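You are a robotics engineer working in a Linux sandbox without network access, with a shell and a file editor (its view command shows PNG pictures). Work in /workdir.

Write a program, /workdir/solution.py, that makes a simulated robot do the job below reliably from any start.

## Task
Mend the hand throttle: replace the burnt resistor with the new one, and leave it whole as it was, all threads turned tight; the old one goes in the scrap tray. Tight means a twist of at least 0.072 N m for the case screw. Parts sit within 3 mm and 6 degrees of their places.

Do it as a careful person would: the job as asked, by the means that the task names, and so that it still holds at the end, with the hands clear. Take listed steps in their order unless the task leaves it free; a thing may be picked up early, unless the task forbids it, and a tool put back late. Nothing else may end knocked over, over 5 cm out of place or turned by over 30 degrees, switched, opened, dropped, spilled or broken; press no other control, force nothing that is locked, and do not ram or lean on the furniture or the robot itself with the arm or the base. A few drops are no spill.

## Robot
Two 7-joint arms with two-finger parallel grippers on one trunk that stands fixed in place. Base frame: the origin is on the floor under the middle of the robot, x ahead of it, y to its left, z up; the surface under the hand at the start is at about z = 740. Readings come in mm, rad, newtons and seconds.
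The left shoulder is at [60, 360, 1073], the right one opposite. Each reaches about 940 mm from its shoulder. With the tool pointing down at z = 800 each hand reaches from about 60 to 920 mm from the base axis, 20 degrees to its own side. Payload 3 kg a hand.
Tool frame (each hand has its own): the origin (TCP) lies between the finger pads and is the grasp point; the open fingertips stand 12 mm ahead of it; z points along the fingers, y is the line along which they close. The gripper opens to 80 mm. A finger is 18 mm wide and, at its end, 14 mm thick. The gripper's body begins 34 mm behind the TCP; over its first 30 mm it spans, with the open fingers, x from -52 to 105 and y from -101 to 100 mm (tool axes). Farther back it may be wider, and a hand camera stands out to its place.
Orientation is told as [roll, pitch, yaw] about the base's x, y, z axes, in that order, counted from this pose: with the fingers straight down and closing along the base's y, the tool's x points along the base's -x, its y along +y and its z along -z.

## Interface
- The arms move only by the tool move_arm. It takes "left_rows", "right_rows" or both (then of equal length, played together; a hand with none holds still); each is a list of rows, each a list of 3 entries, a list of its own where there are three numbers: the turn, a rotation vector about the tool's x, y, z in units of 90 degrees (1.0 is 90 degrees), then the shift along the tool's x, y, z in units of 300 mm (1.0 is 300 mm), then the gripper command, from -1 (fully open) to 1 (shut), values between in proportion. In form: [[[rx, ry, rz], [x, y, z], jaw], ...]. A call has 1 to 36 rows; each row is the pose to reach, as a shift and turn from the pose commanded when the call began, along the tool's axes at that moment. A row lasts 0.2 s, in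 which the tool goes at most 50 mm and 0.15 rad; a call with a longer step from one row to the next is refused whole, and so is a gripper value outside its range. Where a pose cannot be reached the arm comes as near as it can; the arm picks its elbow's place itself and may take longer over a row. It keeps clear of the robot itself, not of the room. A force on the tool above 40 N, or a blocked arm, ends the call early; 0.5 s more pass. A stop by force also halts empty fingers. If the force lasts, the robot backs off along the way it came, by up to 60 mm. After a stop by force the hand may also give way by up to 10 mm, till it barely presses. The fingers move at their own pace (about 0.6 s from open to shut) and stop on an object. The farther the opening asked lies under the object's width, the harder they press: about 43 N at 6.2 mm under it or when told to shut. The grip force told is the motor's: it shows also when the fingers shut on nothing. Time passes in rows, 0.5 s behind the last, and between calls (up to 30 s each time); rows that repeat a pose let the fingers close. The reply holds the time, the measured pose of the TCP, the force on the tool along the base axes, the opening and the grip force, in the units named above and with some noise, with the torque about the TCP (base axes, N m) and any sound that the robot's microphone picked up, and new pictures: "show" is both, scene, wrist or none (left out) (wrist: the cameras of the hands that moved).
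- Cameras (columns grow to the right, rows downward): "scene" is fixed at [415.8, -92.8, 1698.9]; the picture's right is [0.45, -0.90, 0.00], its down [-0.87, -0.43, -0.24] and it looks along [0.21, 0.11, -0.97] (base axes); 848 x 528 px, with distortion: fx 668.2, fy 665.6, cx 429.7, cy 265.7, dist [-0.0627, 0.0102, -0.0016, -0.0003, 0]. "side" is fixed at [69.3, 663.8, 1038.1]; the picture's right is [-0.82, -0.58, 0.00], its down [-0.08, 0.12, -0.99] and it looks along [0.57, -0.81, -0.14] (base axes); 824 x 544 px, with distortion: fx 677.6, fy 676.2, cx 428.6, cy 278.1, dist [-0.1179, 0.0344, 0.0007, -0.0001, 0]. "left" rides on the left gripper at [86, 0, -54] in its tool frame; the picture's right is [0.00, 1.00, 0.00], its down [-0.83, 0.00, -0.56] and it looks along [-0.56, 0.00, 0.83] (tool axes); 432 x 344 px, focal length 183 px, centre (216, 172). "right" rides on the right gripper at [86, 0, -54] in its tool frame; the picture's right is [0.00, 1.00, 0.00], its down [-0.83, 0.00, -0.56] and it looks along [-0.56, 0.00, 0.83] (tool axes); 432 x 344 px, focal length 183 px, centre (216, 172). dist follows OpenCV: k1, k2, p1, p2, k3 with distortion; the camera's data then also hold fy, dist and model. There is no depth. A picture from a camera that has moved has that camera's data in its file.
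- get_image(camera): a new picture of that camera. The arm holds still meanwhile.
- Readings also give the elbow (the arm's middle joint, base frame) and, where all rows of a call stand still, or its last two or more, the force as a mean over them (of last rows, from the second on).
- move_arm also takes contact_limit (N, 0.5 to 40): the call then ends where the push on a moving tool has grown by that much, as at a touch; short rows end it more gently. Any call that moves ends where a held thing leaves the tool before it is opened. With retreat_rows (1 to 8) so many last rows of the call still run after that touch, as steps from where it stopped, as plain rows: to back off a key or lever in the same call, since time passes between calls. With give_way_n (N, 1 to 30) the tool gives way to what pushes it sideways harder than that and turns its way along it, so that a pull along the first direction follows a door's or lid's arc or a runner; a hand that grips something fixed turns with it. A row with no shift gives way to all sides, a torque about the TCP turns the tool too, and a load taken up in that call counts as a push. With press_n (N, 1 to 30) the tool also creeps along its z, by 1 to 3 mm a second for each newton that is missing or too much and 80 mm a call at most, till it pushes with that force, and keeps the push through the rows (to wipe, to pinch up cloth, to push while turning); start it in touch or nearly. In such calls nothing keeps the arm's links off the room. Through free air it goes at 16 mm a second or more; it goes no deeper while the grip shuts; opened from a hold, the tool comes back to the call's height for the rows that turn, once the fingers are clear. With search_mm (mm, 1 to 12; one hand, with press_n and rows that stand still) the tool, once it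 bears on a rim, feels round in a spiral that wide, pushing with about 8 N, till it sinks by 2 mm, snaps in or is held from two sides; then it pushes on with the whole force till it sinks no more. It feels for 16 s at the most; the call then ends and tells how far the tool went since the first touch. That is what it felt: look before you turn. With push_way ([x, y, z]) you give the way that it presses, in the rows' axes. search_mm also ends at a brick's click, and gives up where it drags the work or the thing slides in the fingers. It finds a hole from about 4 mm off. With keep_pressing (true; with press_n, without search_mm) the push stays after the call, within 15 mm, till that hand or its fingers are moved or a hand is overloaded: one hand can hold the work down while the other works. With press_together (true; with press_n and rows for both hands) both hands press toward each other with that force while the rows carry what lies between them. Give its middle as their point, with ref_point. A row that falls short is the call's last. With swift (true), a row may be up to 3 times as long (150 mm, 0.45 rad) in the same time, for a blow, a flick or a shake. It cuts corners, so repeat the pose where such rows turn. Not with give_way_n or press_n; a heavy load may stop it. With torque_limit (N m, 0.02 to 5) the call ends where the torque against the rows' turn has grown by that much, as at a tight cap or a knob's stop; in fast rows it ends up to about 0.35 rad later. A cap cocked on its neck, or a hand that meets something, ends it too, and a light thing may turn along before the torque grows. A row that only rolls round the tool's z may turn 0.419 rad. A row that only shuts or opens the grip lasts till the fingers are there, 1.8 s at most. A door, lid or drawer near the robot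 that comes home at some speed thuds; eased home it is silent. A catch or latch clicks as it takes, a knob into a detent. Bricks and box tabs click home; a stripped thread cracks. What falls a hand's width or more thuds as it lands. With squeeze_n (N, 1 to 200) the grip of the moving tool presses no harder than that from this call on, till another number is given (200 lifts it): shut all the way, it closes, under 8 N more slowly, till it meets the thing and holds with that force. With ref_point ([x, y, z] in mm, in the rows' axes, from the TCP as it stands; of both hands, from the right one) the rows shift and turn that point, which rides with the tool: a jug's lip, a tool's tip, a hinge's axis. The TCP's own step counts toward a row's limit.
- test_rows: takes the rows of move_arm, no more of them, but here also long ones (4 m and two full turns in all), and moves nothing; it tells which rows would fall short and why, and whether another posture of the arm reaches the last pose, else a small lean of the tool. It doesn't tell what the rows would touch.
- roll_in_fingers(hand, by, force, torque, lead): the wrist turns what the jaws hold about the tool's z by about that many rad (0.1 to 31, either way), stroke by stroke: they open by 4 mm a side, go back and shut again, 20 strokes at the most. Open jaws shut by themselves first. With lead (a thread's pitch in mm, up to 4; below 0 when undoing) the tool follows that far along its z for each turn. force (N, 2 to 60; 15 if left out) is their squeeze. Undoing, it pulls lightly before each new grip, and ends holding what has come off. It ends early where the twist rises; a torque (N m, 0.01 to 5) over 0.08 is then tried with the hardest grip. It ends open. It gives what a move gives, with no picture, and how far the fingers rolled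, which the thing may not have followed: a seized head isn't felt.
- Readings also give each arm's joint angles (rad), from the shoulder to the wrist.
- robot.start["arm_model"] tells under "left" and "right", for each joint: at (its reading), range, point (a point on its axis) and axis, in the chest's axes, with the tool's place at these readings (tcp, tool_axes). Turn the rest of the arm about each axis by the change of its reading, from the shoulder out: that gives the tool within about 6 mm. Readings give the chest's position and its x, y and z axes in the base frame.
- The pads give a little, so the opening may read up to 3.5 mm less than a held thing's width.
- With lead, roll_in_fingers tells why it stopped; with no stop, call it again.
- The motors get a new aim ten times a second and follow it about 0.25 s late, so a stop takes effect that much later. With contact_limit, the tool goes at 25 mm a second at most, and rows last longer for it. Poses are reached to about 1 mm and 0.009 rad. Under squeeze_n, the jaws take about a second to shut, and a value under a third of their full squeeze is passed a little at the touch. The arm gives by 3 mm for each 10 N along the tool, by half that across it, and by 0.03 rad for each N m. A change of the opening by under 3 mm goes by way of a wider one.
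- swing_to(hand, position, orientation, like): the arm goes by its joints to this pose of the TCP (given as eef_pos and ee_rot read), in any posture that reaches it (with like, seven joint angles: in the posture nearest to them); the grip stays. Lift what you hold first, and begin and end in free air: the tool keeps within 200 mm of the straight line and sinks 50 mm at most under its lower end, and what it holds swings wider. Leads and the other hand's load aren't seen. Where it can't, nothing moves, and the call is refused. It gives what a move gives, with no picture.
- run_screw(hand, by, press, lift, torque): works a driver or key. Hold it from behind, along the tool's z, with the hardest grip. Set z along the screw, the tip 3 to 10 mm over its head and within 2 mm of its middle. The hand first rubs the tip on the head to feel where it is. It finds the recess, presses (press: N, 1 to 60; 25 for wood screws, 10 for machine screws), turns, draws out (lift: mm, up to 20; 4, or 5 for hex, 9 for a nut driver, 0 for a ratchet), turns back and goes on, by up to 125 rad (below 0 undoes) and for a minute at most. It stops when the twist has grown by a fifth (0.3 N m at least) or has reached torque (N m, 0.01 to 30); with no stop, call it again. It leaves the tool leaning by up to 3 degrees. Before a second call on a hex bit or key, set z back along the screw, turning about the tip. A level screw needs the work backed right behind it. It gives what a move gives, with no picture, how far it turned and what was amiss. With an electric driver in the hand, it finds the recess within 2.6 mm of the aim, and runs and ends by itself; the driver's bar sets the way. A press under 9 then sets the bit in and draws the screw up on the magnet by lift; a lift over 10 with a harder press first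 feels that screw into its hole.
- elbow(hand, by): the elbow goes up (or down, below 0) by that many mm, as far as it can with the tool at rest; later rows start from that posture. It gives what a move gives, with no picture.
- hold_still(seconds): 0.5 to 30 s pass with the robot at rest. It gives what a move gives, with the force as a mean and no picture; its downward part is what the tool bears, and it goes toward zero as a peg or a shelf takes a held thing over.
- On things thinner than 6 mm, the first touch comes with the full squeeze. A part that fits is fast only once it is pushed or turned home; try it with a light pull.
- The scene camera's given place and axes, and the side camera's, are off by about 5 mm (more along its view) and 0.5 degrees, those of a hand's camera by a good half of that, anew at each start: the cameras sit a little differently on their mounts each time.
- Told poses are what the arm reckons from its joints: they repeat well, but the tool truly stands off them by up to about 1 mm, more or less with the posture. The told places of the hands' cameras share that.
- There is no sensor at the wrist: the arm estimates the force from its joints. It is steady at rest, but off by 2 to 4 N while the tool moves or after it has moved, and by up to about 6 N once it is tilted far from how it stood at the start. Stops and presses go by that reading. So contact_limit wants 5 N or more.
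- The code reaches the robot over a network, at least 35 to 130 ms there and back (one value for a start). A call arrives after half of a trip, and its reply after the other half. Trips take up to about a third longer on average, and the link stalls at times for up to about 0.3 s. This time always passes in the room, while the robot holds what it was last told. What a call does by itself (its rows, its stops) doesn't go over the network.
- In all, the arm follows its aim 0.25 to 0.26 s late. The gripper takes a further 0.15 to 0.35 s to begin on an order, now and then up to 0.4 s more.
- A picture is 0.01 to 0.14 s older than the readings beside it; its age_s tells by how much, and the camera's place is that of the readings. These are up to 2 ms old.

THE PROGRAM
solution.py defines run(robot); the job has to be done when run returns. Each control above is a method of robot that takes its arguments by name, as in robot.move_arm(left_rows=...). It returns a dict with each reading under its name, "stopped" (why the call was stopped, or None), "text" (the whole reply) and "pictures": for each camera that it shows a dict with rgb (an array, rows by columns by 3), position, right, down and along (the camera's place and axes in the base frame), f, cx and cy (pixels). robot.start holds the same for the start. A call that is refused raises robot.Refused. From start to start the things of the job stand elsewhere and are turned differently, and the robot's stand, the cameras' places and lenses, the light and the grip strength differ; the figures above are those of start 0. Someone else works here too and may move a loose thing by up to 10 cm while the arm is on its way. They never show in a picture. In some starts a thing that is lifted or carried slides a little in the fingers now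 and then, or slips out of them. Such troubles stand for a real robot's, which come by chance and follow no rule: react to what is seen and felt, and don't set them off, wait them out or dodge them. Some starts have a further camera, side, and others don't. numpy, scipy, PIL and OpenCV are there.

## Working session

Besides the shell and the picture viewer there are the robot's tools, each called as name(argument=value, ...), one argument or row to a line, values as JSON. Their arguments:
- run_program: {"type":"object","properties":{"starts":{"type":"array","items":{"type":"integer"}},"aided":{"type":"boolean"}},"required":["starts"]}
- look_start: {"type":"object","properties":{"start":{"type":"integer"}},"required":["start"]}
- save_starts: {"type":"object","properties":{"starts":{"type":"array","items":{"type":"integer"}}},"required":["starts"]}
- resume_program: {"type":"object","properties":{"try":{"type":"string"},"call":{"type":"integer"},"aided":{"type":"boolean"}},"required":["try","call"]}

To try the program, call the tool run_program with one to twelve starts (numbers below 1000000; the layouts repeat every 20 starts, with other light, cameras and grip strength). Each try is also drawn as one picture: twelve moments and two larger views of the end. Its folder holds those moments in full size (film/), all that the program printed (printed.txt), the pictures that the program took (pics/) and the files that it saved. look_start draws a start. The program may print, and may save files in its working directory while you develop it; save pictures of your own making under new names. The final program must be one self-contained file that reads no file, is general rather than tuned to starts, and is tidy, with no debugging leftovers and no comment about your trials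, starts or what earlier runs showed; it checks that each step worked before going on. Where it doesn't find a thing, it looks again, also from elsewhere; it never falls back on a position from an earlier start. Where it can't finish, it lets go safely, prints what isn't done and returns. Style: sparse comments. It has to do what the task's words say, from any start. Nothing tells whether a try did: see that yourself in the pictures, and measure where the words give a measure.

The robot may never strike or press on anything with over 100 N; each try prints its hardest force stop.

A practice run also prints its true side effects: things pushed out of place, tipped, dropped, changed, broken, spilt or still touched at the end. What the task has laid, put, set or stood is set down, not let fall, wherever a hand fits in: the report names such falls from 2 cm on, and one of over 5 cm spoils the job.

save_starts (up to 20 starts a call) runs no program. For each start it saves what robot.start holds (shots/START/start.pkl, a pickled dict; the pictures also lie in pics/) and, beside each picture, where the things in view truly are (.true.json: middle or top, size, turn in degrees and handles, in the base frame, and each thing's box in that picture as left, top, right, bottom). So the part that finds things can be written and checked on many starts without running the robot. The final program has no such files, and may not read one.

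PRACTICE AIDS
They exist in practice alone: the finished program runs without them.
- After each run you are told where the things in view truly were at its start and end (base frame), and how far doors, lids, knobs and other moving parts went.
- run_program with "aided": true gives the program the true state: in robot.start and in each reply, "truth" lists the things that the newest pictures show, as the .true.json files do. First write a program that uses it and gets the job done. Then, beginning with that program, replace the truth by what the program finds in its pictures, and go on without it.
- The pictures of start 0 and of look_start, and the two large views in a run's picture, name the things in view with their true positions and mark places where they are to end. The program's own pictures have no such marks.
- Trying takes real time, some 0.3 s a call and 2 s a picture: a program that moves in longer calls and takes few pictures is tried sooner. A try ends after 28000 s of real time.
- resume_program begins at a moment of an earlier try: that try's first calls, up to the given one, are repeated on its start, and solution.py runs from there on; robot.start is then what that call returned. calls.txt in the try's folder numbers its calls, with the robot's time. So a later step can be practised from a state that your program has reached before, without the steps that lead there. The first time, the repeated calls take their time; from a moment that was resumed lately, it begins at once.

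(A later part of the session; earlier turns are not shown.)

run_program(
  starts=[0,1,3,5,7,8],
  aided=true,
)

```text
start 0: the program ran to its end; ended at 246 s after 101 calls; force stops 0; side effects: none; picture: runs/017_start0/film.png
truly, at the start (base frame, mm): new resistor middle [652.0, -21.0, 752.0], turned -127.0 degrees; wiper trigger middle [575.0, 91.0, 760.0], turned -90.0 degrees; throttle cover middle [555.0, 70.0, 767.0], turned -90.0 degrees; case screw middle [577.0, 111.0, 771.0], turned -90.0 degrees; case screw middle [503.0, 42.0, 771.0], turned -90.0 degrees; burnt resistor middle [611.0, 75.0, 760.0], turned -90.0 degrees; scrap tray inside top [596.0, -167.0, 750.0], turned -37.0 degrees; stubby screwdriver middle [559.0, 371.0, 794.0], turned 76.0 degrees; scrap tray middle [596.0, -167.0, 757.0], turned -37.0 degrees; throttle work board middle [540.0, 75.0, 760.0], turned -90.0 degrees; throttle case middle [549.0, 70.0, 757.0], turned -90.0 degrees
truly, at the end (base frame, mm): new resistor middle [652.0, -21.0, 753.0], turned -127.0 degrees; wiper trigger middle [576.0, 92.0, 760.0], turned -90.0 degrees; throttle cover middle [562.0, 208.0, 754.0], turned -93.0 degrees; case screw middle [587.0, 248.0, 758.0], turned -7.0 degrees; case screw middle [509.0, 183.0, 758.0], turned -21.0 degrees; burnt resistor middle [612.0, 76.0, 760.0], turned -90.0 degrees; scrap tray inside top [596.0, -167.0, 750.0], turned -36.0 degrees; throttle work board middle [540.0, 75.0, 760.0], turned -90.0 degrees; throttle case middle [550.0, 71.0, 757.0], turned -90.0 degrees; stubby screwdriver middle [558.0, 371.0, 794.0], turned 59.0 degrees; scrap tray middle [596.0, -167.0, 757.0], turned -36.0 degrees; throttle leaflet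 middle [887.0, -9.0, 873.0], turned -85.0 degrees
Not done: the left arm was stopped: stopped in row 6 (left hand): the held thing left the tool; the commanded pose is now the measured one

start 1: the program ran to its end; ended at 264 s after 116 calls; force stops 0; side effects: none; picture: runs/017_start1/film.png
truly, at the start (base frame, mm): new resistor middle [546.0, -77.0, 752.0], turned -39.0 degrees; wiper trigger middle [625.0, 41.0, 760.0], turned -90.0 degrees; throttle cover middle [605.0, 21.0, 767.0], turned -90.0 degrees; case screw middle [627.0, 61.0, 771.0], turned -90.0 degrees; case screw middle [553.0, -8.0, 771.0], turned -90.0 degrees; scrap tray inside top [608.0, -213.0, 750.0], turned -20.0 degrees; stubby screwdriver middle [608.0, 321.0, 794.0], turned 76.0 degrees; scrap tray middle [608.0, -213.0, 757.0], turned -20.0 degrees; throttle work board middle [590.0, 25.0, 760.0], turned -90.0 degrees; throttle case middle [599.0, 21.0, 757.0], turned -90.0 degrees; throttle leaflet middle [906.0, 39.0, 873.0], turned -78.0 degrees
truly, at the end (base frame, mm): new resistor middle [546.0, -77.0, 753.0], turned -39.0 degrees; wiper trigger middle [625.0, 41.0, 761.0], turned -91.0 degrees; throttle cover middle [615.0, 160.0, 754.0], turned -89.0 degrees; case screw middle [637.0, 201.0, 758.0], turned -1.0 degrees; case screw middle [563.0, 131.0, 758.0], turned -8.0 degrees; burnt resistor middle [660.0, 26.0, 760.0], turned -89.0 degrees; scrap tray inside top [608.0, -213.0, 750.0], turned -20.0 degrees; throttle case middle [598.0, 20.0, 757.0], turned -89.0 degrees; throttle work board middle [590.0, 25.0, 760.0], turned -90.0 degrees; scrap tray middle [608.0, -213.0, 757.0], turned -20.0 degrees; stubby screwdriver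 middle [608.0, 321.0, 794.0], turned 59.0 degrees; throttle leaflet middle [906.0, 39.0, 873.0], turned -78.0 degrees
Not done: the fingers met something on the way to the trigger

start 3: the program ran to its end; ended at 247 s after 112 calls; force stops 0; side effects: none; picture: runs/017_start3/film.png
truly, at the start (base frame, mm): new resistor middle [616.0, -103.0, 752.0], turned -60.0 degrees; wiper trigger middle [725.0, 41.0, 760.0], turned -90.0 degrees; throttle cover middle [705.0, 21.0, 767.0], turned -90.0 degrees; case screw middle [727.0, 61.0, 771.0], turned -90.0 degrees; case screw middle [653.0, -8.0, 771.0], turned -90.0 degrees; burnt resistor middle [761.0, 25.0, 760.0], turned -90.0 degrees; scrap tray inside top [754.0, -211.0, 750.0], turned 166.0 degrees; stubby screwdriver middle [708.0, 321.0, 794.0], turned 76.0 degrees; throttle work board middle [690.0, 25.0, 760.0], turned -90.0 degrees; scrap tray middle [754.0, -211.0, 757.0], turned 166.0 degrees; throttle case middle [699.0, 21.0, 757.0], turned -90.0 degrees
truly, at the end (base frame, mm): new resistor middle [619.0, -101.0, 753.0], turned -60.0 degrees; wiper trigger middle [727.0, 40.0, 760.0], turned -95.0 degrees; throttle cover middle [717.0, 160.0, 754.0], turned -89.0 degrees; case screw middle [739.0, 200.0, 758.0], turned 21.0 degrees; case screw middle [665.0, 132.0, 758.0], turned -3.0 degrees; burnt resistor middle [763.0, 24.0, 760.0], turned -90.0 degrees; scrap tray inside top [755.0, -211.0, 750.0], turned 166.0 degrees; throttle case middle [701.0, 20.0, 757.0], turned -90.0 degrees; throttle work board middle [691.0, 25.0, 760.0], turned -90.0 degrees; scrap tray middle [755.0, -211.0, 757.0], turned 166.0 degrees; stubby screwdriver middle [708.0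, 321.0, 794.0], turned 61.0 degrees; throttle leaflet middle [987.0, -79.0, 873.0], turned -87.0 degrees
Not done: the fingers met something on the way to the trigger

start 5: the program ran to its end; ended at 254 s after 114 calls; force stops 0; side effects: none; picture: runs/017_start5/film.png
truly, at the start (base frame, mm): new resistor middle [612.0, -161.0, 752.0], turned 33.0 degrees; wiper trigger middle [675.0, 41.0, 760.0], turned -90.0 degrees; throttle cover middle [655.0, 21.0, 767.0], turned -90.0 degrees; case screw middle [677.0, 61.0, 771.0], turned -90.0 degrees; case screw middle [603.0, -8.0, 771.0], turned -90.0 degrees; burnt resistor middle [711.0, 25.0, 760.0], turned -90.0 degrees; scrap tray inside top [630.0, -260.0, 750.0], turned -90.0 degrees; scrap tray middle [630.0, -260.0, 757.0], turned -90.0 degrees; stubby screwdriver middle [658.0, 321.0, 794.0], turned 76.0 degrees; throttle work board middle [640.0, 25.0, 760.0], turned -90.0 degrees; throttle case middle [649.0, 21.0, 757.0], turned -90.0 degrees
truly, at the end (base frame, mm): new resistor middle [612.0, -161.0, 753.0], turned 33.0 degrees; wiper trigger middle [676.0, 42.0, 760.0], turned -94.0 degrees; throttle cover middle [665.0, 161.0, 754.0], turned -91.0 degrees; case screw middle [687.0, 200.0, 758.0], turned 4.0 degrees; case screw middle [613.0, 132.0, 758.0], turned -8.0 degrees; burnt resistor middle [712.0, 26.0, 760.0], turned -90.0 degrees; scrap tray inside top [630.0, -260.0, 750.0], turned -90.0 degrees; throttle case middle [650.0, 22.0, 757.0], turned -90.0 degrees; throttle work board middle [640.0, 25.0, 760.0], turned -90.0 degrees; stubby screwdriver middle [658.0, 321.0, 794.0], turned 60.0 degrees; throttle leaflet middle [948.0, 40.0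, 873.0], turned -97.0 degrees; scrap tray middle [630.0, -260.0, 757.0], turned -90.0 degrees
Not done: the fingers met something on the way to the trigger

start 7: the program ran to its end; ended at 253 s after 114 calls; force stops 0; side effects: none; picture: runs/017_start7/film.png
truly, at the start (base frame, mm): new resistor middle [569.0, -50.0, 752.0], turned -99.0 degrees; wiper trigger middle [675.0, 91.0, 760.0], turned -90.0 degrees; throttle cover middle [655.0, 70.0, 767.0], turned -90.0 degrees; case screw middle [677.0, 111.0, 771.0], turned -90.0 degrees; case screw middle [603.0, 42.0, 771.0], turned -90.0 degrees; burnt resistor middle [711.0, 75.0, 760.0], turned -90.0 degrees; scrap tray inside top [630.0, -210.0, 750.0], turned -90.0 degrees; stubby screwdriver middle [659.0, 371.0, 794.0], turned 76.0 degrees; scrap tray middle [630.0, -210.0, 757.0], turned -90.0 degrees; throttle work board middle [640.0, 75.0, 760.0], turned -90.0 degrees; throttle case middle [649.0, 70.0, 757.0], turned -90.0 degrees
truly, at the end (base frame, mm): new resistor middle [571.0, -49.0, 753.0], turned -99.0 degrees; wiper trigger middle [679.0, 90.0, 760.0], turned -92.0 degrees; throttle cover middle [679.0, 210.0, 754.0], turned -95.0 degrees; case screw middle [703.0, 249.0, 758.0], turned -22.0 degrees; case screw middle [625.0, 185.0, 758.0], turned -14.0 degrees; burnt resistor middle [714.0, 74.0, 760.0], turned -92.0 degrees; scrap tray inside top [632.0, -210.0, 750.0], turned -90.0 degrees; throttle case middle [652.0, 71.0, 757.0], turned -92.0 degrees; throttle work board middle [643.0, 76.0, 760.0], turned -90.0 degrees; throttle leaflet middle [920.0, 5.0, 873.0], turned -91.0 degrees; stubby screwdriver middle [661.0, 372.0, 794.0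], turned 53.0 degrees; scrap tray middle [632.0, -210.0, 757.0], turned -90.0 degrees
Not done: the fingers met something on the way to the trigger

start 8: the program ran to its end; ended at 244 s after 112 calls; force stops 0; side effects: none; picture: runs/017_start8/film.png
truly, at the start (base frame, mm): new resistor middle [794.0, -151.0, 752.0], turned 173.0 degrees; wiper trigger middle [725.0, 91.0, 760.0], turned -90.0 degrees; throttle cover middle [705.0, 70.0, 767.0], turned -90.0 degrees; case screw middle [727.0, 111.0, 771.0], turned -90.0 degrees; case screw middle [653.0, 42.0, 771.0], turned -90.0 degrees; burnt resistor middle [761.0, 75.0, 760.0], turned -90.0 degrees; scrap tray inside top [680.0, -210.0, 750.0], turned -90.0 degrees; scrap tray middle [680.0, -210.0, 757.0], turned -90.0 degrees; stubby screwdriver middle [709.0, 371.0, 794.0], turned 76.0 degrees; throttle work board middle [690.0, 75.0, 760.0], turned -90.0 degrees; throttle case middle [699.0, 70.0, 757.0], turned -90.0 degrees
truly, at the end (base frame, mm): new resistor middle [794.0, -151.0, 753.0], turned 174.0 degrees; wiper trigger middle [726.0, 92.0, 760.0], turned -92.0 degrees; throttle cover middle [716.0, 211.0, 754.0], turned -90.0 degrees; case screw middle [738.0, 251.0, 758.0], turned -33.0 degrees; case screw middle [664.0, 182.0, 758.0], turned -18.0 degrees; burnt resistor middle [762.0, 76.0, 760.0], turned -89.0 degrees; scrap tray inside top [680.0, -210.0, 750.0], turned -90.0 degrees; throttle case middle [700.0, 71.0, 757.0], turned -90.0 degrees; throttle work board middle [690.0, 75.0, 760.0], turned -90.0 degrees; stubby screwdriver middle [708.0, 371.0, 794.0], turned 59.0 degrees; throttle leaflet middle [984.0, -2.0, 873.0], turned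 -88.0 degrees; scrap tray middle [680.0, -210.0, 757.0], turned -90.0 degrees
Not done: the fingers met something on the way to the trigger
```

```bash
cd /workdir; cut -c1-230 runs/017_start0/log.txt | grep -v "^VIEW" | sed 's/ rot\[/ r[/' | awk 'NR<=60'
```

```text
#1 2.6 r call<play<move<go<travel p[ 420.6 -399.8  250.1] r[0.1 0.  0.1] F[0.  0.5 0.1] op79.9 gf0 q7 -0.03 
  SPOT find_throttle<work throttle [([540.0, 75.0], 0, 1.15)]
  SPOT find_throttle<work throttle [([540.0, 78.0], 0, 0.93)]
  SPOT find_throttle<work throttle [([534.0, 75.0], 0, 1.01)]
#2 6.6 l call<play<move<go<travel p[579.8  70.9 150.8] r[0. 0. 0.] F[ 1.1  0.6 -0.4] op79.9 gf0 q7 0.59 
  SPOT find_throttle<work throttle [([540.0, 75.0], 0, 0.95)]
  FIT find_throttle<work ['throttle'] [3] [541.18  75.02  -1.94] r0.0 p0.0 y0.11 m0.92 delta [ 1.18  0.02 -1.94] r0.0 p0.0 y0.11 
  = find_throttle  t=7 #3
#4 10.1 l call<play<move<go<travel p[420.4 399.9 249.7] r[0. 0. 0.] F[ 2.2 -0.4 -0.8] op79.9 gf0 q7 -0.08 
#5 14.0 r call<play<move<go<travel p[529.   45.1  59.1] r[-0.1  0.1  0.1] F[ 0.6  1.3 -0.3] op0.0 gf33 q7 0.83 
#6 14.8 r call<play<move<go<touch p[529.3  45.   49.7] r[-0.1  0.1  0.1] F[ 0.   1.6 -0.5] op0.0 gf34 q7 0.83 
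#7 16.6 r call<play<move<feel<touch p[529.2  45.   41.5] r[-0.1  0.1  0.1] F[0.3 0.8 0. ] op0.0 gf34 q7 0.83 ["stopped in row 6 (right hand): the force on the tool changed by as much as was asked; the commanded pose now lies on 
#8 17.7 r call<play<move<feel<touch p[529.3  45.1  41.5] r[-0.1  0.1  0.1] F[0.3 0.5 0.2] op0.0 gf33 q7 0.83 ["stopped in row 3 (right hand): the force on the tool changed by as much as was asked; the commanded pose now lies on 
  = feel 13.44 t=18 #8
  = touch 2.44 t=18 #8
#9 18.5 r call<play<move<go<calibrate p[528.9  44.9  60.7] r[-0.1  0.1  0.1] F[ 0.   0.2 -0.6] op0.0 gf33 q7 0.83 
#10 23.4 r call<play<move<go<travel p[531.9  72.7  84.2] r[  0.    0.1 162.2] F[-0.2  0.6  0.8] op79.7 gf0 q7 -1.69 
#11 24.2 r call<play<move<go<travel p[531.8  74.8  85.1] r[  0.    0.1 170.1] F[0.7 0.7 0.6] op79.7 gf0 q7 -1.81 
#13 27.1 r call<play<move<go<travel p[556.3  94.7  71.1] r[ 0.   0.  90.1] F[-0.2  2.  -0.2] op79.7 gf0 q7 -0.56 
#15 31.4 r call<play<move<go<travel p[572.7  50.5 110.3] r[  0.2   0.1 -50.1] F[ 0.6  0.9 -1. ] op79.7 gf0 q7 1.55 
#17 33.5 r call<play<move<go<travel p[581.   69.7  85.1] r[-0.2  0.1  0.5] F[ 0.4  0.1 -1. ] op79.7 gf0 q7 0.78 
  FIT calibrate<work ['throttle'] [12, 14, 16, 18] [539.09  75.86   0.  ] r0.0 p0.0 y0.41 m0.94 delta [-2.09  0.84  0.  ] r0.0 p0.0 y0.29 [-1.24 -0.74 -0.78  0.13  0.3   0.02]
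  = calibrate  t=34 #18
#19 38.0 r call<play<move<go<travel p[ 420.1 -399.6  249.6] r[ 0.2 -0.2  0. ] F[ 0.8  0.9 -0.1] op79.7 gf0 q7 -0.04 
#20 40.8 l call<play<move<go<travel p[527.5  45.3  60.7] r[-0.1  0.2  0.6] F[ 1.  -0.6 -0.2] op0.0 gf34 q7 0.76 
#21 41.6 l call<play<move<go<touch p[527.5  45.3  51.8] r[-0.1  0.1  0.5] F[-0.3  1.2 -0.6] op0.0 gf33 q7 0.76 
#22 43.4 l call<play<move<feel<touch p[528.   45.4  41.2] r[-0.1  0.1  0.5] F[ 0.6  0.2 -0.2] op0.0 gf34 q7 0.77 ["stopped in row 6 (left hand): the force on the tool changed by as much as was asked; the commanded pose now lies 
  = feel 11.20 t=43 #22
  = touch 0.20 t=43 #22
#23 44.3 l call<play<move<go<calibrate p[527.9  45.7  61.3] r[-0.1  0.1  0.6] F[ 1.9  0.1 -0.3] op0.0 gf34 q7 0.75 
#24 49.1 l call<play<move<go<travel p[529.8  65.2  84.2] r[   0.     0.2 -162.2] F[-0.3  2.3 -0.3] op79.9 gf0 q7 -1.81 
#25 49.9 l call<play<move<go<travel p[530.2  66.9  85.1] r[   0.     0.3 -169.7] F[ 1.5  0.6 -0.6] op79.9 gf0 q7 -1.92 
#27 52.9 l call<play<move<go<travel p[554.7  45.7  69.7] r[  0.2   0.2 -89.6] F[ 1.5 -1.2  1. ] op79.9 gf0 q7 -0.67 
#29 57.2 l call<play<move<go<travel p[570.   89.4 110.7] r[ 0.3  0.1 50.5] F[ 0.5  0.4 -0.2] op79.9 gf0 q7 1.40 
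#31 59.3 l call<play<move<go<travel p[579.2  70.5  85.1] r[-0.2  0.1  0.2] F[ 2.7 -0.2  2.1] op79.9 gf0 q7 0.65 
  FIT calibrate<work ['throttle'] [26, 28, 30, 32] [540.68  75.71   0.  ] r0.0 p0.0 y-0.05 m0.92 delta [ 1.59 -0.15  0.  ] r0.0 p0.0 y-0.46 [-0.36 -1.09 -2.59 -0.33  0.03  0.01]
  = calibrate  t=59 #32
#33 60.4 l call<play<move<go<travel p[580.6  70.6  85. ] r[-0.2  0.1 -0.1] F[1.2 0.3 0.5] op79.9 gf0 q7 0.64 
  FIT find_case<undo_screws ['throttle'] [34] [540.58  75.58   0.  ] r0.0 p0.0 y-0.04 m0.92 delta [-0.1  -0.13  0.  ] r0.0 p0.0 y0.02 
  = find_case  t=60 #34
#35 62.0 l call<play<move<go<travel p[578.4 111.5  54.9] r[-0.1  0.1 -0.1] F[ 1.1 -1.  -0.3] op14.8 gf0 q7 0.60 
#36 62.8 l call<play<move<go<touch p[578.7 111.3  46.1] r[-0.1  0.1  0. ] F[0.7 1.3 1.5] op14.8 gf0 q7 0.60 
#37 64.2 l call<play<move<feel<touch p[578.2 111.4  41. ] r[-0.1  0.1 -0.1] F[2.4 0.2 0.8] op14.8 gf0 q7 0.61 ["stopped in row 4 (left hand): the force on the tool changed by as much as was asked; the commanded pose now lies on 
  = feel 5.80 t=64 #37
  = touch -0.20 t=64 #37
  = feel_cover -0.20 t=64 #37
#38 65.0 l call<play<move<go<undo_screws p[578.  111.5  54.5] r[-0.1  0.1 -0.1] F[ 1.3 -0.1 -0.4] op14.8 gf0 q7 0.60 
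#39 67.6 l call<play<roll<spin<undo_screws p[577.9 111.9  55.3] r[ -0.3   0.3 124.9] F[1.4 0.2 0.3] op14.8 gf0 q7 -3.04 
#40 68.4 l call<play<grip<straddle<spin p[577.8 111.5  55.4] r[ -0.3   0.3 125.4] F[1.5 0.7 0.2] op14.8 gf0 q7 -3.03 
#41 69.2 l call<play<move<go<straddle p[577.9 111.1  48.6] r[ -0.3   0.3 125.4] F[-0.5  1.3 -0.3] op14.8 gf0 q7 -3.03 
#42 70.2 l call<play<move<go<straddle p[577.9 111.5  42. ] r[ -0.3   0.2 125.4] F[1.2 0.6 0.8] op14.8 gf0 q7 -3.02 
  = straddle  t=70 #42
#43 77.0 l call<play<stroke<spin<undo_screws p[577.5 110.9  42.6] r[ -0.1   0.  124.8] F[ 3.2  0.7 -0.9] op15.5 gf0 q7 -3.03 
#44 83.9 l call<play<stroke<spin<undo_screws p[578.8 112.3  43.8] r[ -0.1   0.1 125.2] F[ 0.5 -0.8  0.7] op15.3 gf0 q7 -3.03 
#45 90.5 l call<play<stroke<spin<undo_screws p[578.  111.4  44.3] r[ -0.4   0.1 124.7] F[ 1.1 -0.3  0.1] op15.3 gf0 q7 -3.03 
#46 97.3 l call<play<stroke<spin<undo_screws p[577.9 111.4  45.5] r[ -0.4   0.1 124.8] F[1.5 0.6 0.9] op14.6 gf0 q7 -3.03 
#47 104.1 l call<play<stroke<spin<undo_screws p[578.5 112.2  45.3] r[  0.1   0.  125. ] F[1.  0.4 0.7] op15.3 gf0 q7 -3.03 
#48 110.9 l call<play<stroke<spin<undo_screws p[578.3 111.5  46. ] r[ -0.4   0.1 124.7] F[ 1.6 -1.1  1. ] op15.3 gf0 q7 -3.03 
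#49 117.8 l call<play<stroke<spin<undo_screws p[578.8 111.8  47. ] r[ -0.1   0.  125.2] F[ 1.4  1.3 -0.6] op14.8 gf0 q7 -3.02 
#50 124.8 l call<play<stroke<spin<undo_screws p[578.  111.8  46.8] r[ -0.3   0.1 124.7] F[ 1.4  0.7 -0.3] op15.4 gf0 q7 -3.03 
```

```bash
cd /workdir; cut -c1-330 runs/017_start0/log.txt | tail -42
```

```text
#76 196.9 l call<play<stroke<spin<undo_screws p[504.6  43.   46.4] rot[  0.2   0.  111.6] F[ 1.8 -0.2  0.5] op15.3 gf0 q7 -3.03 
#77 203.8 l call<play<stroke<spin<undo_screws p[503.9  42.4  46.8] rot[  0.1  -0.1 111.6] F[ 1.4 -0.3 -0.1] op14.8 gf0 q7 -3.02 
#78 210.6 l call<play<stroke<spin<undo_screws p[504.2  42.1  47.2] rot[  0.1  -0.2 111.6] F[ 1.9  1.  -0.1] op15.5 gf0 q7 -3.02 
#79 217.4 l call<play<stroke<spin<undo_screws p[504.8  42.6  47.3] rot[  0.3   0.  111.4] F[ 1.8  0.6 -0.8] op15.3 gf0 q7 -3.02 
#80 220.0 l call<play<stroke<spin<undo_screws p[504.3  43.4  47.3] rot[  0.    0.  168.8] F[ 1.4 -0.2 -0.2] op15.3 gf0 q7 -2.08 
#81 220.8 l call<play<move<go<spin p[503.9  43.5  57.1] rot[ -0.1   0.  168.8] F[ 1.5 -0.8 -2.5] op15.3 gf0 q7 -2.10 
  = spin  t=221 #81
#82 221.6 l call<play<move<go<head_rise p[504.3  42.2  54.9] rot[  0.    0.  168.8] F[-0.2 -0.6  1.1] op15.3 gf0 q7 -2.09 
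#83 222.8 l call<play<grip<head_rise<undo_screws p[504.3  42.2  55. ] rot[  0.    0.  168.8] F[-0.1  0.1  0.6] op0.0 gf30 q7 -2.09 
#84 223.7 l call<play<move<go<touch p[504.5  42.4  53.4] rot[  0.    0.  168.8] F[ 0.4 -0.9  0.9] op0.0 gf30 q7 -2.09 
#85 224.9 l call<play<move<feel<touch p[504.7  42.1  49.9] rot[  0.    0.  168.8] F[0.8 0.  0.4] op0.0 gf30 q7 -2.09 ["stopped in row 3 (left hand): the force on the tool changed by as much as was asked; the commanded pose now lies on the row's line, as far along as th"]
#86 226.1 l call<play<move<feel<touch p[504.8  42.   49.9] rot[  0.    0.  168.8] F[2.4 1.3 0. ] op0.0 gf30 q7 -2.09 ["stopped in row 3 (left hand): the force on the tool changed by as much as was asked; the commanded pose now lies on the row's line, as far along as th"]
  = feel 9.20 t=226 #86
  = touch 2.20 t=226 #86
#87 226.9 l call<play<move<go<head_rise p[504.2  42.9  54.9] rot[ -0.1   0.  168.8] F[ 1.   1.4 -1.1] op0.0 gf31 q7 -2.09 
  = head_rise 4.50 t=227 #87
  = undo_screws  t=227 #87
#88 231.7 l call<play<move<go<travel p[567.9 177.5 176.6] rot[  0.    0.1 -31.8] F[ 1.2  0.7 -0.1] op79.9 gf0 q7 -0.07 
#89 233.1 l call<play<move<go<travel p[580.9 205.9 199.3] rot[-0.1  0.   0.2] F[ 0.6 -0.3 -0.4] op79.9 gf0 q7 0.38 
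VIEW 90 look_at<overview<take_cover_off<work new [652, -21, 753] y-127 t0; trigger [576, 92, 760] y-90 t2; cover [556, 72, 767] y-90 t0; screw [578, 112, 776] y-3 t0; screw [504, 43, 776] y-20 t0; burnt [612, 76, 760] y-90 t0; screwdriver [558, 371, 794] y59 t87; case [550, 71, 757] y-90 t0; tray [596, -167, 757] y-36 t0
  SPOT take_cover_off<work screwdriver []
#91 234.7 l call<play<move<go<travel p[580.4  71.   85.3] rot[0.1 0.1 0. ] F[2.2 0.7 0.9] op79.9 gf0 q7 0.79 
VIEW 92 look_at<find_case<take_cover_off<work new [652, -21, 753] y-127 t0; trigger [576, 92, 760] y-90 t2; cover [556, 72, 767] y-90 t0; screw [578, 112, 776] y-3 t0; screw [504, 43, 776] y-20 t0; burnt [612, 76, 760] y-90 t0; case [550, 71, 757] y-90 t0; tray [596, -167, 757] y-36 t0; screwdriver [558, 371, 794] y59 t87
  FIT find_case<take_cover_off ['throttle'] [92] [540.71  75.57   0.  ] r0.0 p0.0 y0.27 m0.93 delta [-0.05  0.02  0.  ] r0.0 p0.0 y0.50 
  = find_case  t=235 #92
  = free_place [550.71 215.57 -13.  ] r0.0 p0.0 y0.27 t=235 #92
#93 236.5 l call<play<move<go<travel p[537.7  46.9  62. ] rot[0.  0.1 7.8] F[ 1.  -0.2  0.1] op46.9 gf0 q7 1.01 
#94 237.3 l call<play<move<go<pick p[537.2  46.7  46.7] rot[0.  0.2 7.8] F[1.3 0.4 0.6] op46.9 gf0 q7 1.03 
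#95 238.9 l call<play<move<feel<pick p[538.1  47.4  34.1] rot[0.  0.1 7.8] F[1.5 0.7 1.2] op46.9 gf0 q7 1.04 
  = feel 0.41 t=239 #95
#96 241.1 l call<play<grip<pick<take_cover_off p[538.   47.6  33.9] rot[0.  0.1 7.8] F[0.7 0.1 0.8] op39.1 gf25 q7 1.04 
VIEW 97 in_hand<pick<take_cover_off<work new [652, -21, 753] y-127 t0; trigger [576, 92, 760] y-90 t2; cover [556, 71, 767] y-90 t0; screw [578, 112, 776] y-3 t0; screw [504, 43, 776] y-20 t0; burnt [612, 76, 760] y-90 t0; case [550, 71, 757] y-90 t0; tray [596, -167, 757] y-36 t0; screwdriver [558, 371, 794] y59 t87
  FIT in_hand<pick ['cover'] [97] [540.38  75.71   0.55] r0.2 p-0.2 y0.43 m0.74 delta [-0.18 -0.46  0.75] r0.2 p-0.2 y0.16 
#98 242.4 l call<play<move<go<pick p[538.2  47.6  45.2] rot[0.  0.2 7.8] F[-0.9  0.3 -0.8] op39.1 gf25 q7 1.02 
#99 243.2 l call<play<move<go<pick p[538.4  47.8  53.8] rot[0.  0.2 7.8] F[ 1.   0.7 -0.3] op39.1 gf25 q7 1.02 
VIEW 100 in_hand<pick<take_cover_off<work new [652, -21, 753] y-127 t0; trigger [576, 92, 760] y-90 t2; cover [557, 72, 787] y-90 t0; screw [579, 112, 791] y-2 t0; screw [505, 43, 791] y-20 t0; burnt [612, 76, 760] y-90 t0; case [550, 71, 757] y-90 t0; tray [596, -167, 757] y-36 t0; screwdriver [558, 371, 794] y59 t87
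  FIT in_hand<pick ['cover'] [100] [541.33  75.93  20.7 ] r-0.0 p-0.5 y0.43 m0.75 delta [ 0.41 -0.44  1.01] r-0.0 p-0.5 y0.16 
  = pick [-6.48 27.96 33.88] r-180.0 p0.1 y-172.48 t=243 #100
#101 246.2 l call<play<move<go<travel p[547.8 186.3  54.6] rot[0.4 0.3 7.7] F[1.2 1.2 0.3] op0.0 gf8 q7 0.79 ['stopped in row 6 (left hand): the held thing left the tool; the commanded pose is now the measured one']
  TROUBLE put the left arm was stopped: stopped in row 6 (left hand): the held thing left the tool; the commanded pose is now the measured one
  TROUBLE take_cover_off the left arm was stopped: stopped in row 6 (left hand): the held thing left the tool; the commanded pose is now the measured one
  TROUBLE work the left arm was stopped: stopped in row 6 (left hand): the held thing left the tool; the commanded pose is now the measured one
```

```bash
cd /workdir; for s in 1 7; do cut -c1-260 runs/017_start$s/log.txt | sed 's/call<play<//; s/move<//; s/new \[.*; trigger/trigger/' | tail -36; echo; done
```

```text
  FIT in_hand<pick ['cover'] [96] [588.04  23.41   0.77] r0.8 p-0.6 y0.49 m0.72 delta [-0.51 -0.36  0.67] r0.8 p-0.6 y-0.14 
#97 245.9 l go<pick p[585.3  -5.1  45.6] rot[-0.2 -0.1  7.9] F[-1.2  1.7 -0.1] op38.9 gf24 q7 0.98 
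#98 246.7 l go<pick p[585.2  -4.9  53.5] rot[-0.2 -0.1  7.9] F[ 2.2  1.9 -1.2] op38.9 gf24 q7 0.97 
VIEW 99 in_hand<pick<take_cover_off<work trigger [625, 41, 760] y-91 t3; cover [605, 20, 786] y-89 t0; screw [626, 61, 790] y0 t0; screw [553, -9, 790] y-8 t0; burnt [661, 25, 760] y-89 t3; case [599, 20, 757] y-89 t0; tray [608, -
  FIT in_hand<pick ['cover'] [99] [588.33  22.14  18.57] r-1.9 p-0.1 y0.50 m0.69 delta [ 0.06 -1.64 -0.83] r-1.9 p-0.1 y-0.13 
  = pick [-6.9  28.09 33.82] r-179.8 p-0.1 y-172.72 t=247 #99
#100 248.6 l go<travel p[595.1 134.   54.3] rot[-0.3 -0.1  7.9] F[ 2.1 -1.1  0. ] op38.9 gf24 q7 0.78 
VIEW 101 in_hand<put<take_cover_off<work trigger [625, 41, 760] y-91 t3; cover [615, 159, 787] y-89 t0; screw [636, 200, 791] y0 t0; screw [562, 130, 791] y-8 t0; burnt [661, 25, 760] y-89 t3; case [599, 20, 757] y-89 t0; screwdriv
  FIT in_hand<put ['cover'] [101] [598.35 162.2   20.44] r0.3 p-0.1 y0.45 m0.95 delta [ 0.19 -0.41  0.3 ] r0.5 p-0.1 y-0.18 
#102 250.1 l go<put p[595.3 134.4  28.7] rot[-0.2 -0.1  7.9] F[ 1.  -0.9  0.3] op38.9 gf24 q7 0.79 
#103 251.5 l feel<put p[595.9 134.9  20.9] rot[-0.2 -0.2  7.9] F[ 0.4 -1.1  3.7] op38.9 gf24 q7 0.80 
  = feel 1.79 t=252 #103
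VIEW 104 in_hand<put<take_cover_off<work trigger [625, 41, 760] y-91 t3; cover [615, 160, 754] y-89 t0; screw [636, 201, 758] y0 t0; screw [563, 130, 758] y-8 t0; burnt [661, 25, 760] y-89 t3; case [599, 20, 757] y-89 t0; screwdriv
  FIT in_hand<put ['cover'] [104] [599.08 162.33 -12.94] r-0.4 p-0.1 y0.36 m0.93 delta [ 0.05 -1.26  0.24] r-0.4 p-0.0 y-0.27 
#105 252.4 l put<take_cover_off p[596.1 134.9  20.9] rot[-0.2 -0.2  7.9] F[ 0.6 -0.3  1. ] op38.9 gf24 q7 0.80 
#106 253.6 l grip<put<take_cover_off p[596.1 134.9  20.9] rot[-0.2 -0.2  7.9] F[ 0.6 -1.1  1.6] op47.0 gf0 q7 0.80 
#107 254.8 l go<put p[595.8 135.   46.1] rot[-0.2 -0.2  7.9] F[0.2 0.3 1.1] op47.0 gf0 q7 0.78 
  = put -0.21 t=255 #107
  = take_cover_off  t=255 #107
#108 256.4 l go<travel p[628.5  84.1 200.3] rot[-0.1  0.2  0.8] F[ 1.1 -0.2  0.6] op80.0 gf0 q7 0.62 
VIEW 109 look_at<overview<take_trigger_out<work trigger [625, 41, 760] y-91 t3; cover [615, 160, 754] y-89 t0; screw [637, 201, 758] y-1 t0; screw [563, 131, 758] y-8 t0; burnt [661, 25, 760] y-89 t3; case [599, 20, 757] y-89 t0; s
#110 257.6 l go<travel p[628.8  19.6  85.8] rot[0.  0.2 0.8] F[ 2.7  0.4 -0.5] op80.0 gf0 q7 0.77 
VIEW 111 look_at<find_case<take_trigger_out<work trigger [625, 41, 760] y-91 t3; cover [615, 160, 754] y-89 t0; screw [637, 201, 758] y-1 t0; screw [563, 131, 758] y-8 t0; burnt [661, 25, 760] y-89 t3; case [599, 20, 757] y-89 t0; 
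  FIT find_case<take_trigger_out ['case'] [111] [588.4   23.16   0.  ] r0.0 p0.0 y0.76 m0.80 delta [-0.22 -0.1   0.  ] r0.0 p0.0 y0.13 
  = find_case  t=258 #111
  FIT take_trigger_out<work ['trigger'] [111] [627.36  35.51   3.  ] r0.0 p-3.0 y-2.29 m0.56 delta [0.61 0.35 0.  ] r0.0 p-3.0 y-1.06 
  = free_place [568.4   73.16   0.  ] r0.0 p0.0 y27.71 t=258 #111
#112 259.3 l go<travel p[609.   37.4  54.6] rot[  0.    0.  -10.5] F[ 1.4  1.  -1.6] op14.5 gf0 q7 0.62 
#113 260.1 l go<pick p[609.5  37.4  41. ] rot[  0.    0.  -10.5] F[-0.6 -0.9 -0.1] op14.5 gf0 q7 0.62 
#114 261.8 l feel<pick p[609.   37.3  35.1] rot[  0.    0.  -10.5] F[ 2.8 -1.5  0.4] op14.5 gf0 q7 0.62 ["stopped in row 5 (left hand): the force on the tool changed by as much as was asked; the commanded pose now lies on the row's line, as far 
#115 262.9 l feel<pick p[609.   37.6  35. ] rot[  0.    0.  -10.5] F[ 2.  -0.7 -0.2] op14.5 gf0 q7 0.62 ["stopped in row 3 (left hand): the force on the tool changed by as much as was asked; the commanded pose now lies on the row's line, as far 
  = feel 8.31 t=263 #115
#116 263.7 l go<pick p[608.7  38.3  54.5] rot[  0.    0.  -10.4] F[-0.2 -0.3  0.3] op14.5 gf0 q7 0.61 
  TROUBLE pick the fingers met something on the way to the trigger
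  TROUBLE take_trigger_out the fingers met something on the way to the trigger
  TROUBLE work the fingers met something on the way to the trigger

  FIT in_hand<pick ['cover'] [94] [643.64  75.2   -0.4 ] r-1.6 p-0.4 y-5.56 m0.73 delta [ 1.77 -1.68 -0.5 ] r-1.6 p-0.4 y-1.72 
#95 234.1 l go<pick p[637.6  48.4  44.6] rot[0.1 0.  3.3] F[ 0.6 -0.5 -0.3] op38.9 gf22 q7 0.74 
#96 234.8 l go<pick p[637.8  48.3  53.2] rot[0.  0.  3.3] F[ 0.  -0.5 -0.9] op38.9 gf23 q7 0.74 
VIEW 97 in_hand<pick<take_cover_off<work trigger [679, 90, 760] y-92 t3; cover [658, 71, 787] y-94 t0; screw [682, 110, 791] y-22 t0; screw [604, 45, 791] y-13 t0; burnt [714, 73, 760] y-92 t1; case [652, 71, 757] y-92 t0; tray [63
  FIT in_hand<pick ['cover'] [97] [643.78  75.32  19.85] r-0.9 p-0.1 y-5.85 m0.72 delta [ 1.84 -1.14  0.05] r-0.9 p-0.1 y-1.95 
  = pick [-5.85 28.   33.5 ] r180.0 p0.0 y-172.77 t=235 #97
#98 236.7 l go<travel p[658.4 187.7  53.7] rot[0.  0.  3.3] F[-0.7 -1.   0.1] op38.9 gf23 q7 0.52 
VIEW 99 in_hand<put<take_cover_off<work trigger [679, 90, 760] y-92 t3; cover [679, 210, 787] y-94 t0; screw [703, 249, 791] y-22 t0; screw [625, 184, 791] y-13 t0; burnt [714, 73, 760] y-92 t1; case [652, 71, 757] y-92 t0; screwdr
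  FIT in_hand<put ['cover'] [99] [665.08 214.7   20.18] r-1.1 p-0.2 y-6.02 m0.89 delta [ 2.54 -1.12 -0.12] r-1.1 p-0.2 y-2.12 
#100 238.1 l go<put p[658.6 187.7  28.7] rot[0.  0.  3.3] F[-0.8 -0.9 -0.9] op38.9 gf23 q7 0.53 
#101 239.5 l feel<put p[659.  187.7  20.4] rot[0.  0.  2.8] F[-1.4 -0.7  3.3] op38.9 gf23 q7 0.52 
  = feel 2.03 t=240 #101
VIEW 102 in_hand<put<take_cover_off<work trigger [679, 90, 760] y-92 t3; cover [680, 210, 754] y-95 t0; screw [704, 249, 758] y-22 t0; screw [626, 184, 758] y-14 t0; burnt [714, 73, 760] y-92 t1; case [652, 71, 757] y-92 t0; screwd
  FIT in_hand<put ['cover'] [102] [665.83 215.   -12.42] r0.3 p-0.0 y-6.50 m0.89 delta [ 2.43 -0.76  0.58] r0.3 p-0.0 y-2.08 
#103 240.3 l put<take_cover_off p[658.5 188.3  20.6] rot[0.  0.  2.8] F[-0.8 -0.7  0.3] op38.9 gf22 q7 0.52 
#104 241.5 l grip<put<take_cover_off p[658.5 188.1  20.5] rot[0.  0.  2.8] F[-0.8 -0.6  0.5] op47.0 gf0 q7 0.52 
#105 242.6 l go<put p[658.2 188.3  45. ] rot[0.  0.  2.9] F[ 0.1 -0.1 -0.2] op47.0 gf0 q7 0.51 
  = put 0.03 t=243 #105
  = take_cover_off  t=243 #105
#106 244.2 l go<travel p[686.8 133.3 200.3] rot[-0.1 -0.1 -4.1] F[-0.1 -0.1 -0.1] op79.9 gf0 q7 0.41 
VIEW 107 look_at<overview<take_trigger_out<work trigger [679, 90, 760] y-92 t3; cover [679, 210, 754] y-95 t0; screw [703, 249, 758] y-22 t0; screw [625, 185, 758] y-14 t0; burnt [714, 73, 760] y-92 t1; case [652, 71, 757] y-92 t0;
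#108 246.1 l go<travel p[682.   69.3  85.3] rot[-0.2 -0.2 -4. ] F[0.2 0.5 1.2] op79.9 gf0 q7 0.54 
VIEW 109 look_at<find_case<take_trigger_out<work trigger [679, 90, 760] y-92 t3; cover [679, 210, 754] y-95 t0; screw [703, 249, 758] y-22 t0; screw [625, 185, 758] y-14 t0; burnt [714, 73, 760] y-92 t1; case [652, 71, 757] y-92 t0
  FIT find_case<take_trigger_out ['case'] [109] [642.44  76.6    0.  ] r0.0 p0.0 y-3.99 m0.77 delta [-0.22  0.41  0.  ] r0.0 p0.0 y0.15 
  = find_case  t=246 #109
  FIT take_trigger_out<work ['trigger'] [109] [682.75  85.76   3.  ] r-0.0 p-3.1 y-5.88 m0.53 delta [1.06 0.48 0.  ] r-0.0 p-3.1 y0.11 
  = free_place [652.44 -23.4    0.  ] r0.0 p0.0 y24.12 t=246 #109
#110 248.1 l go<travel p[664.4  89.4  55.2] rot[  0.3   0.1 -14.1] F[-1.  -0.1  1.2] op13.5 gf0 q7 0.39 
#111 248.8 l go<pick p[664.4  88.9  40.6] rot[  0.3   0.1 -14.1] F[-0.7 -0.8  1.3] op13.5 gf0 q7 0.39 
#112 250.1 l feel<pick p[664.5  89.2  34.9] rot[  0.3   0.1 -14.1] F[ 0.3 -0.5  1.5] op13.5 gf0 q7 0.40 ["stopped in row 4 (left hand): the force on the tool changed by as much as was asked; the commanded pose now lies on the row's line, as far 
#113 251.2 l feel<pick p[664.5  89.2  34.8] rot[  0.3   0.1 -14.1] F[ 0.2 -0.3  1.9] op13.5 gf0 q7 0.40 ["stopped in row 2 (left hand): the force on the tool changed by as much as was asked; the commanded pose now lies on the row's line, as far 
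  = feel 8.40 t=251 #113
#114 252.7 l go<pick p[665.1  88.7  54.1] rot[ -0.1  -0.2 -14.1] F[-0.4  0.2 -0.7] op13.5 gf0 q7 0.39 
  TROUBLE pick the fingers met something on the way to the trigger
  TROUBLE take_trigger_out the fingers met something on the way to the trigger
  TROUBLE work the fingers met something on the way to the trigger
```

```bash
cd /workdir; cat dev/pre1.py; cat > dev/lg.sh <<'E'
#!/bin/bash
# lg.sh run_dir [grep pattern] : compact log
sed 's/call<play<//; s/move<//; s/<work//; s/ rot\[/ r[/; s/stopped in row \([0-9]*\) ([a-z]* hand): /S\1 /; s/the force on the tool changed by as much as was asked.*/contact/; s/; the commanded.*//; s/\[ */[/g; s/ *\]/]/g; s/  */ /g; s/ t0//g' /workdir/runs/$1/log.txt
E
chmod +x dev/lg.sh; dev/lg.sh 017_start7 | grep -E "FIT|VIEW|= |stroke" | sed 's/new \[[^;]*; //; s/burnt[^;]*; //; s/; tray.*//; s/; screwdriver.*//' | cut -c1-220 | head -64
```

```text
def pre(robot):
    L, R, W = setup(robot)
    L.rel([0,170,0]); L.rel([0,0,-57.5],step=20); L.grip(55); L.rel([0,0,40], jaw=1-16/40)
    return L,R,W
def pre2(robot):
    L,R,W=pre(robot)
    L.go([559,87,800], ori(-8))
    L.go([559,87,773.5], ori(-8), hold=1, step=10)
    L.grip(0); L.rel([0,0,30],step=5)
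    L.go([430,110,L.p[2]]); L.go([430,110,772.5],step=10,hold=1); L.grip(22); L.rel([0,0,35])
    return L,R,W
VIEW 3 look_at<find_throttle<run trigger [675, 91, 760] y-90 t2; cover [655, 70, 767] y-90; screw [677, 111, 771] y-90; screw [603, 42, 771] y-90; case [649, 70, 757] y-90
 FIT find_throttle ['throttle'] [3] [638.22 72.08 2.85] r0.0 p0.0 y0.12 m0.98 delta [-3.78 0.08 2.85] r0.0 p0.0 y0.12 
 = find_throttle t=5 #3
 = feel 8.26 t=14 #7
 = touch -2.74 t=14 #7
VIEW 11 look_at<calibrate<run trigger [675, 91, 760] y-90 t2; cover [655, 71, 767] y-90; screw [677, 111, 771] y-90; screw [603, 42, 771] y-90; case [649, 71, 757] y-90
VIEW 13 look_at<calibrate<run trigger [675, 91, 760] y-90 t2; cover [655, 71, 767] y-90; screw [677, 111, 771] y-90; screw [603, 42, 771] y-90; case [649, 71, 757] y-90
VIEW 15 look_at<calibrate<run trigger [675, 91, 760] y-90 t2; cover [655, 71, 767] y-90; screw [677, 111, 771] y-90; screw [603, 42, 771] y-90; case [649, 71, 757] y-90
VIEW 17 look_at<calibrate<run trigger [675, 91, 760] y-90 t2; cover [655, 71, 767] y-90; screw [677, 111, 771] y-90; screw [603, 42, 771] y-90; case [649, 71, 757] y-90
 FIT calibrate ['throttle'] [11, 13, 15, 17] [639.49 75.18 0.] r0.0 p0.0 y-0.16 m0.94 delta [1.27 3.1 0.] r0.0 p0.0 y-0.28 [-0.14 1.53 -4.36 -0.18 -0.12 -0.1]
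 = calibrate t=30 #17
 = feel 10.90 t=40 #21
 = touch -0.10 t=40 #21
VIEW 25 look_at<calibrate<run trigger [675, 91, 760] y-90 t2; cover [655, 71, 767] y-90; screw [677, 111, 771] y-90; screw [603, 42, 771] y-90; case [649, 71, 757] y-90
VIEW 27 look_at<calibrate<run trigger [675, 91, 760] y-90 t2; cover [655, 71, 767] y-90; screw [677, 111, 771] y-90; screw [603, 42, 771] y-90; case [649, 71, 757] y-90
VIEW 29 look_at<calibrate<run trigger [675, 91, 760] y-90 t2; cover [655, 71, 767] y-90; screw [677, 111, 771] y-90; screw [603, 42, 771] y-90; case [649, 71, 757] y-90
VIEW 31 look_at<calibrate<run trigger [675, 91, 760] y-90 t2; cover [655, 71, 767] y-90; screw [677, 111, 771] y-90; screw [603, 42, 771] y-90; case [649, 71, 757] y-90
 FIT calibrate ['throttle'] [25, 27, 29, 31] [640.65 75.77 0.] r0.0 p0.0 y-2.10 m0.91 delta [1.16 0.59 0.] r0.0 p0.0 y-1.94 [4.05 0.17 2.84 0.01 -1.12 1.82]
 = calibrate t=55 #31
VIEW 33 look_at<find_case<undo_screws trigger [675, 91, 760] y-90 t2; cover [655, 71, 767] y-90; screw [677, 111, 771] y-90; screw [603, 42, 771] y-90; case [649, 71, 757] y-90
 FIT find_case<undo_screws ['throttle'] [33] [640.32 75.95 0.] r0.0 p0.0 y-1.90 m0.93 delta [-0.34 0.16 0.] r0.0 p0.0 y0.20 
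 = find_case t=56 #33
 = feel 6.10 t=60 #36
 = touch 0.10 t=60 #36
 = feel_cover 0.10 t=60 #36
 = straddle t=66 #41
#42 72.4 l stroke<spin<undo_screws p[679. 109.9 42.6] r[0.1 0.2 131.] F[-0.4 0.4 1.4] op15.4 gf0 q7 -3.12 
#43 79.7 l stroke<spin<undo_screws p[679.8 110.5 43.1] r[-0.1 0.2 131.1] F[-0.3 0. -0.5] op15.4 gf0 q7 -3.12 
#44 86.7 l stroke<spin<undo_screws p[679.4 110. 44.3] r[-0.2 0.2 131.2] F[-0.6 -0.5 -0.1] op15.4 gf0 q7 -3.12 
#45 93.8 l stroke<spin<undo_screws p[679.5 110.7 44.8] r[-0.1 0.2 131.] F[0.3 -0.2 0.1] op14.6 gf0 q7 -3.12 
#46 101.0 l stroke<spin<undo_screws p[679.6 111.2 45.] r[-0.3 0.1 131.4] F[-1. -0.4 0.7] op14.6 gf0 q7 -3.10 
#47 107.9 l stroke<spin<undo_screws p[679.8 110.1 46.3] r[-0.2 0.2 131.3] F[-0.1 -0.4 0.1] op14.6 gf0 q7 -3.11 
#48 115.1 l stroke<spin<undo_screws p[679.7 110.4 46.6] r[-0.2 0. 131.2] F[-0.2 -0.3 0.3] op15.4 gf0 q7 -3.11 
#49 122.2 l stroke<spin<undo_screws p[680. 110.9 47.1] r[0. 0.1 131.1] F[-0.5 -1.1 0.1] op15.4 gf0 q7 -3.11 
#50 127.1 l stroke<spin<undo_screws p[679.5 111.2 47.3] r[-0.2 0.2 60.7] F[-0.2 -0.2 0.1] op14.6 gf0 q7 1.43 
 = spin t=128 #51
 = feel 9.50 t=133 #56
 = touch 2.50 t=133 #56
 = head_rise 4.90 t=134 #57
VIEW 59 look_at<find_case<undo_screws trigger [677, 91, 760] y-90 t2; cover [657, 71, 767] y-91; screw [680, 111, 776] y-34; screw [605, 43, 771] y-91; case [651, 71, 757] y-91
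 FIT find_case<undo_screws ['throttle'] [59] [642.24 76.2 0.] r0.0 p0.0 y-2.71 m0.94 delta [1.91 0.31 0.] r0.0 p0.0 y-0.81 
 = find_case t=136 #59
 = feel 6.10 t=140 #62
 = touch 0.10 t=140 #62
 = feel_cover 0.10 t=140 #62
 = straddle t=146 #67
#68 153.1 l stroke<spin<undo_screws p[604. 44. 42.7] r[-0.1 0.2 121.4] F[-0.7 -0.5 0.3] op14.6 gf0 q7 -3.08 
#69 160.0 l stroke<spin<undo_screws p[604.7 45.1 42.9] r[-0.3 0.1 121.3] F[-0.3 0. -0.1] op15.4 gf0 q7 -3.08 
#70 167.5 l stroke<spin<undo_screws p[604.8 44.7 44.1] r[0. -0.1 121.7] F[0.2 -1.5 0.3] op14.9 gf0 q7 -3.07 
#71 174.7 l stroke<spin<undo_screws p[605. 45.1 44.5] r[0. -0.1 121.4] F[-0.6 0.1 -0.1] op14.6 gf0 q7 -3.08 
#72 181.6 l stroke<spin<undo_screws p[603.9 44.7 45.6] r[-0.3 0.3 121.4] F[-0.5 0.1 0.4] op14.6 gf0 q7 -3.07 
#73 188.7 l stroke<spin<undo_screws p[604.3 44.4 46.] r[0. 0.2 121.3] F[-0.5 -0.8 0.7] op14.6 gf0 q7 -3.08 
#74 195.6 l stroke<spin<undo_screws p[604.3 44.1 46.2] r[-0.1 0. 121.4] F[-0.8 -0.6 0.5] op15.4 gf0 q7 -3.07 
#75 203.0 l stroke<spin<undo_screws p[604.7 44.7 47.] r[0.1 0.1 121.2] F[-1.3 -0.8 0.] op14.6 gf0 q7 -3.08 
#76 209.9 l stroke<spin<undo_screws p[604.6 44.9 47.] r[-0.1 0.2 121.3] F[-0.6 -0.3 0.1] op14.6 gf0 q7 -3.07 
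#77 212.6 l stroke<spin<undo_screws p[604.8 44.6 46.9] r[0. 0.1 152.4] F[-0.7 -0.5 -0.2] op14.6 gf0 q7 -2.56 
 = spin t=213 #78
 = feel 9.40 t=218 #83
 = touch 2.40 t=218 #83
 = head_rise 4.80 t=219 #84
 = undo_screws t=219 #84
VIEW 87 look_at<overview<take_cover_off trigger [679, 90, 760] y-92 t2; cover [658, 71, 767] y-92; screw [681, 110, 776] y-35; screw [605, 44, 776] y-16
VIEW 89 look_at<find_case<take_cover_off trigger [679, 90, 760] y-92 t2; cover [658, 71, 767] y-92; screw [681, 110, 776] y-35; screw [605, 44, 776] y-16; case [652, 71, 757] y-92
 FIT find_case<take_cover_off ['throttle'] [89] [642.63 76.17 0.] r0.0 p0.0 y-4.13 m0.93 delta [0.4 -0.01 0.] r0.0 p0.0 y-1.42 
```

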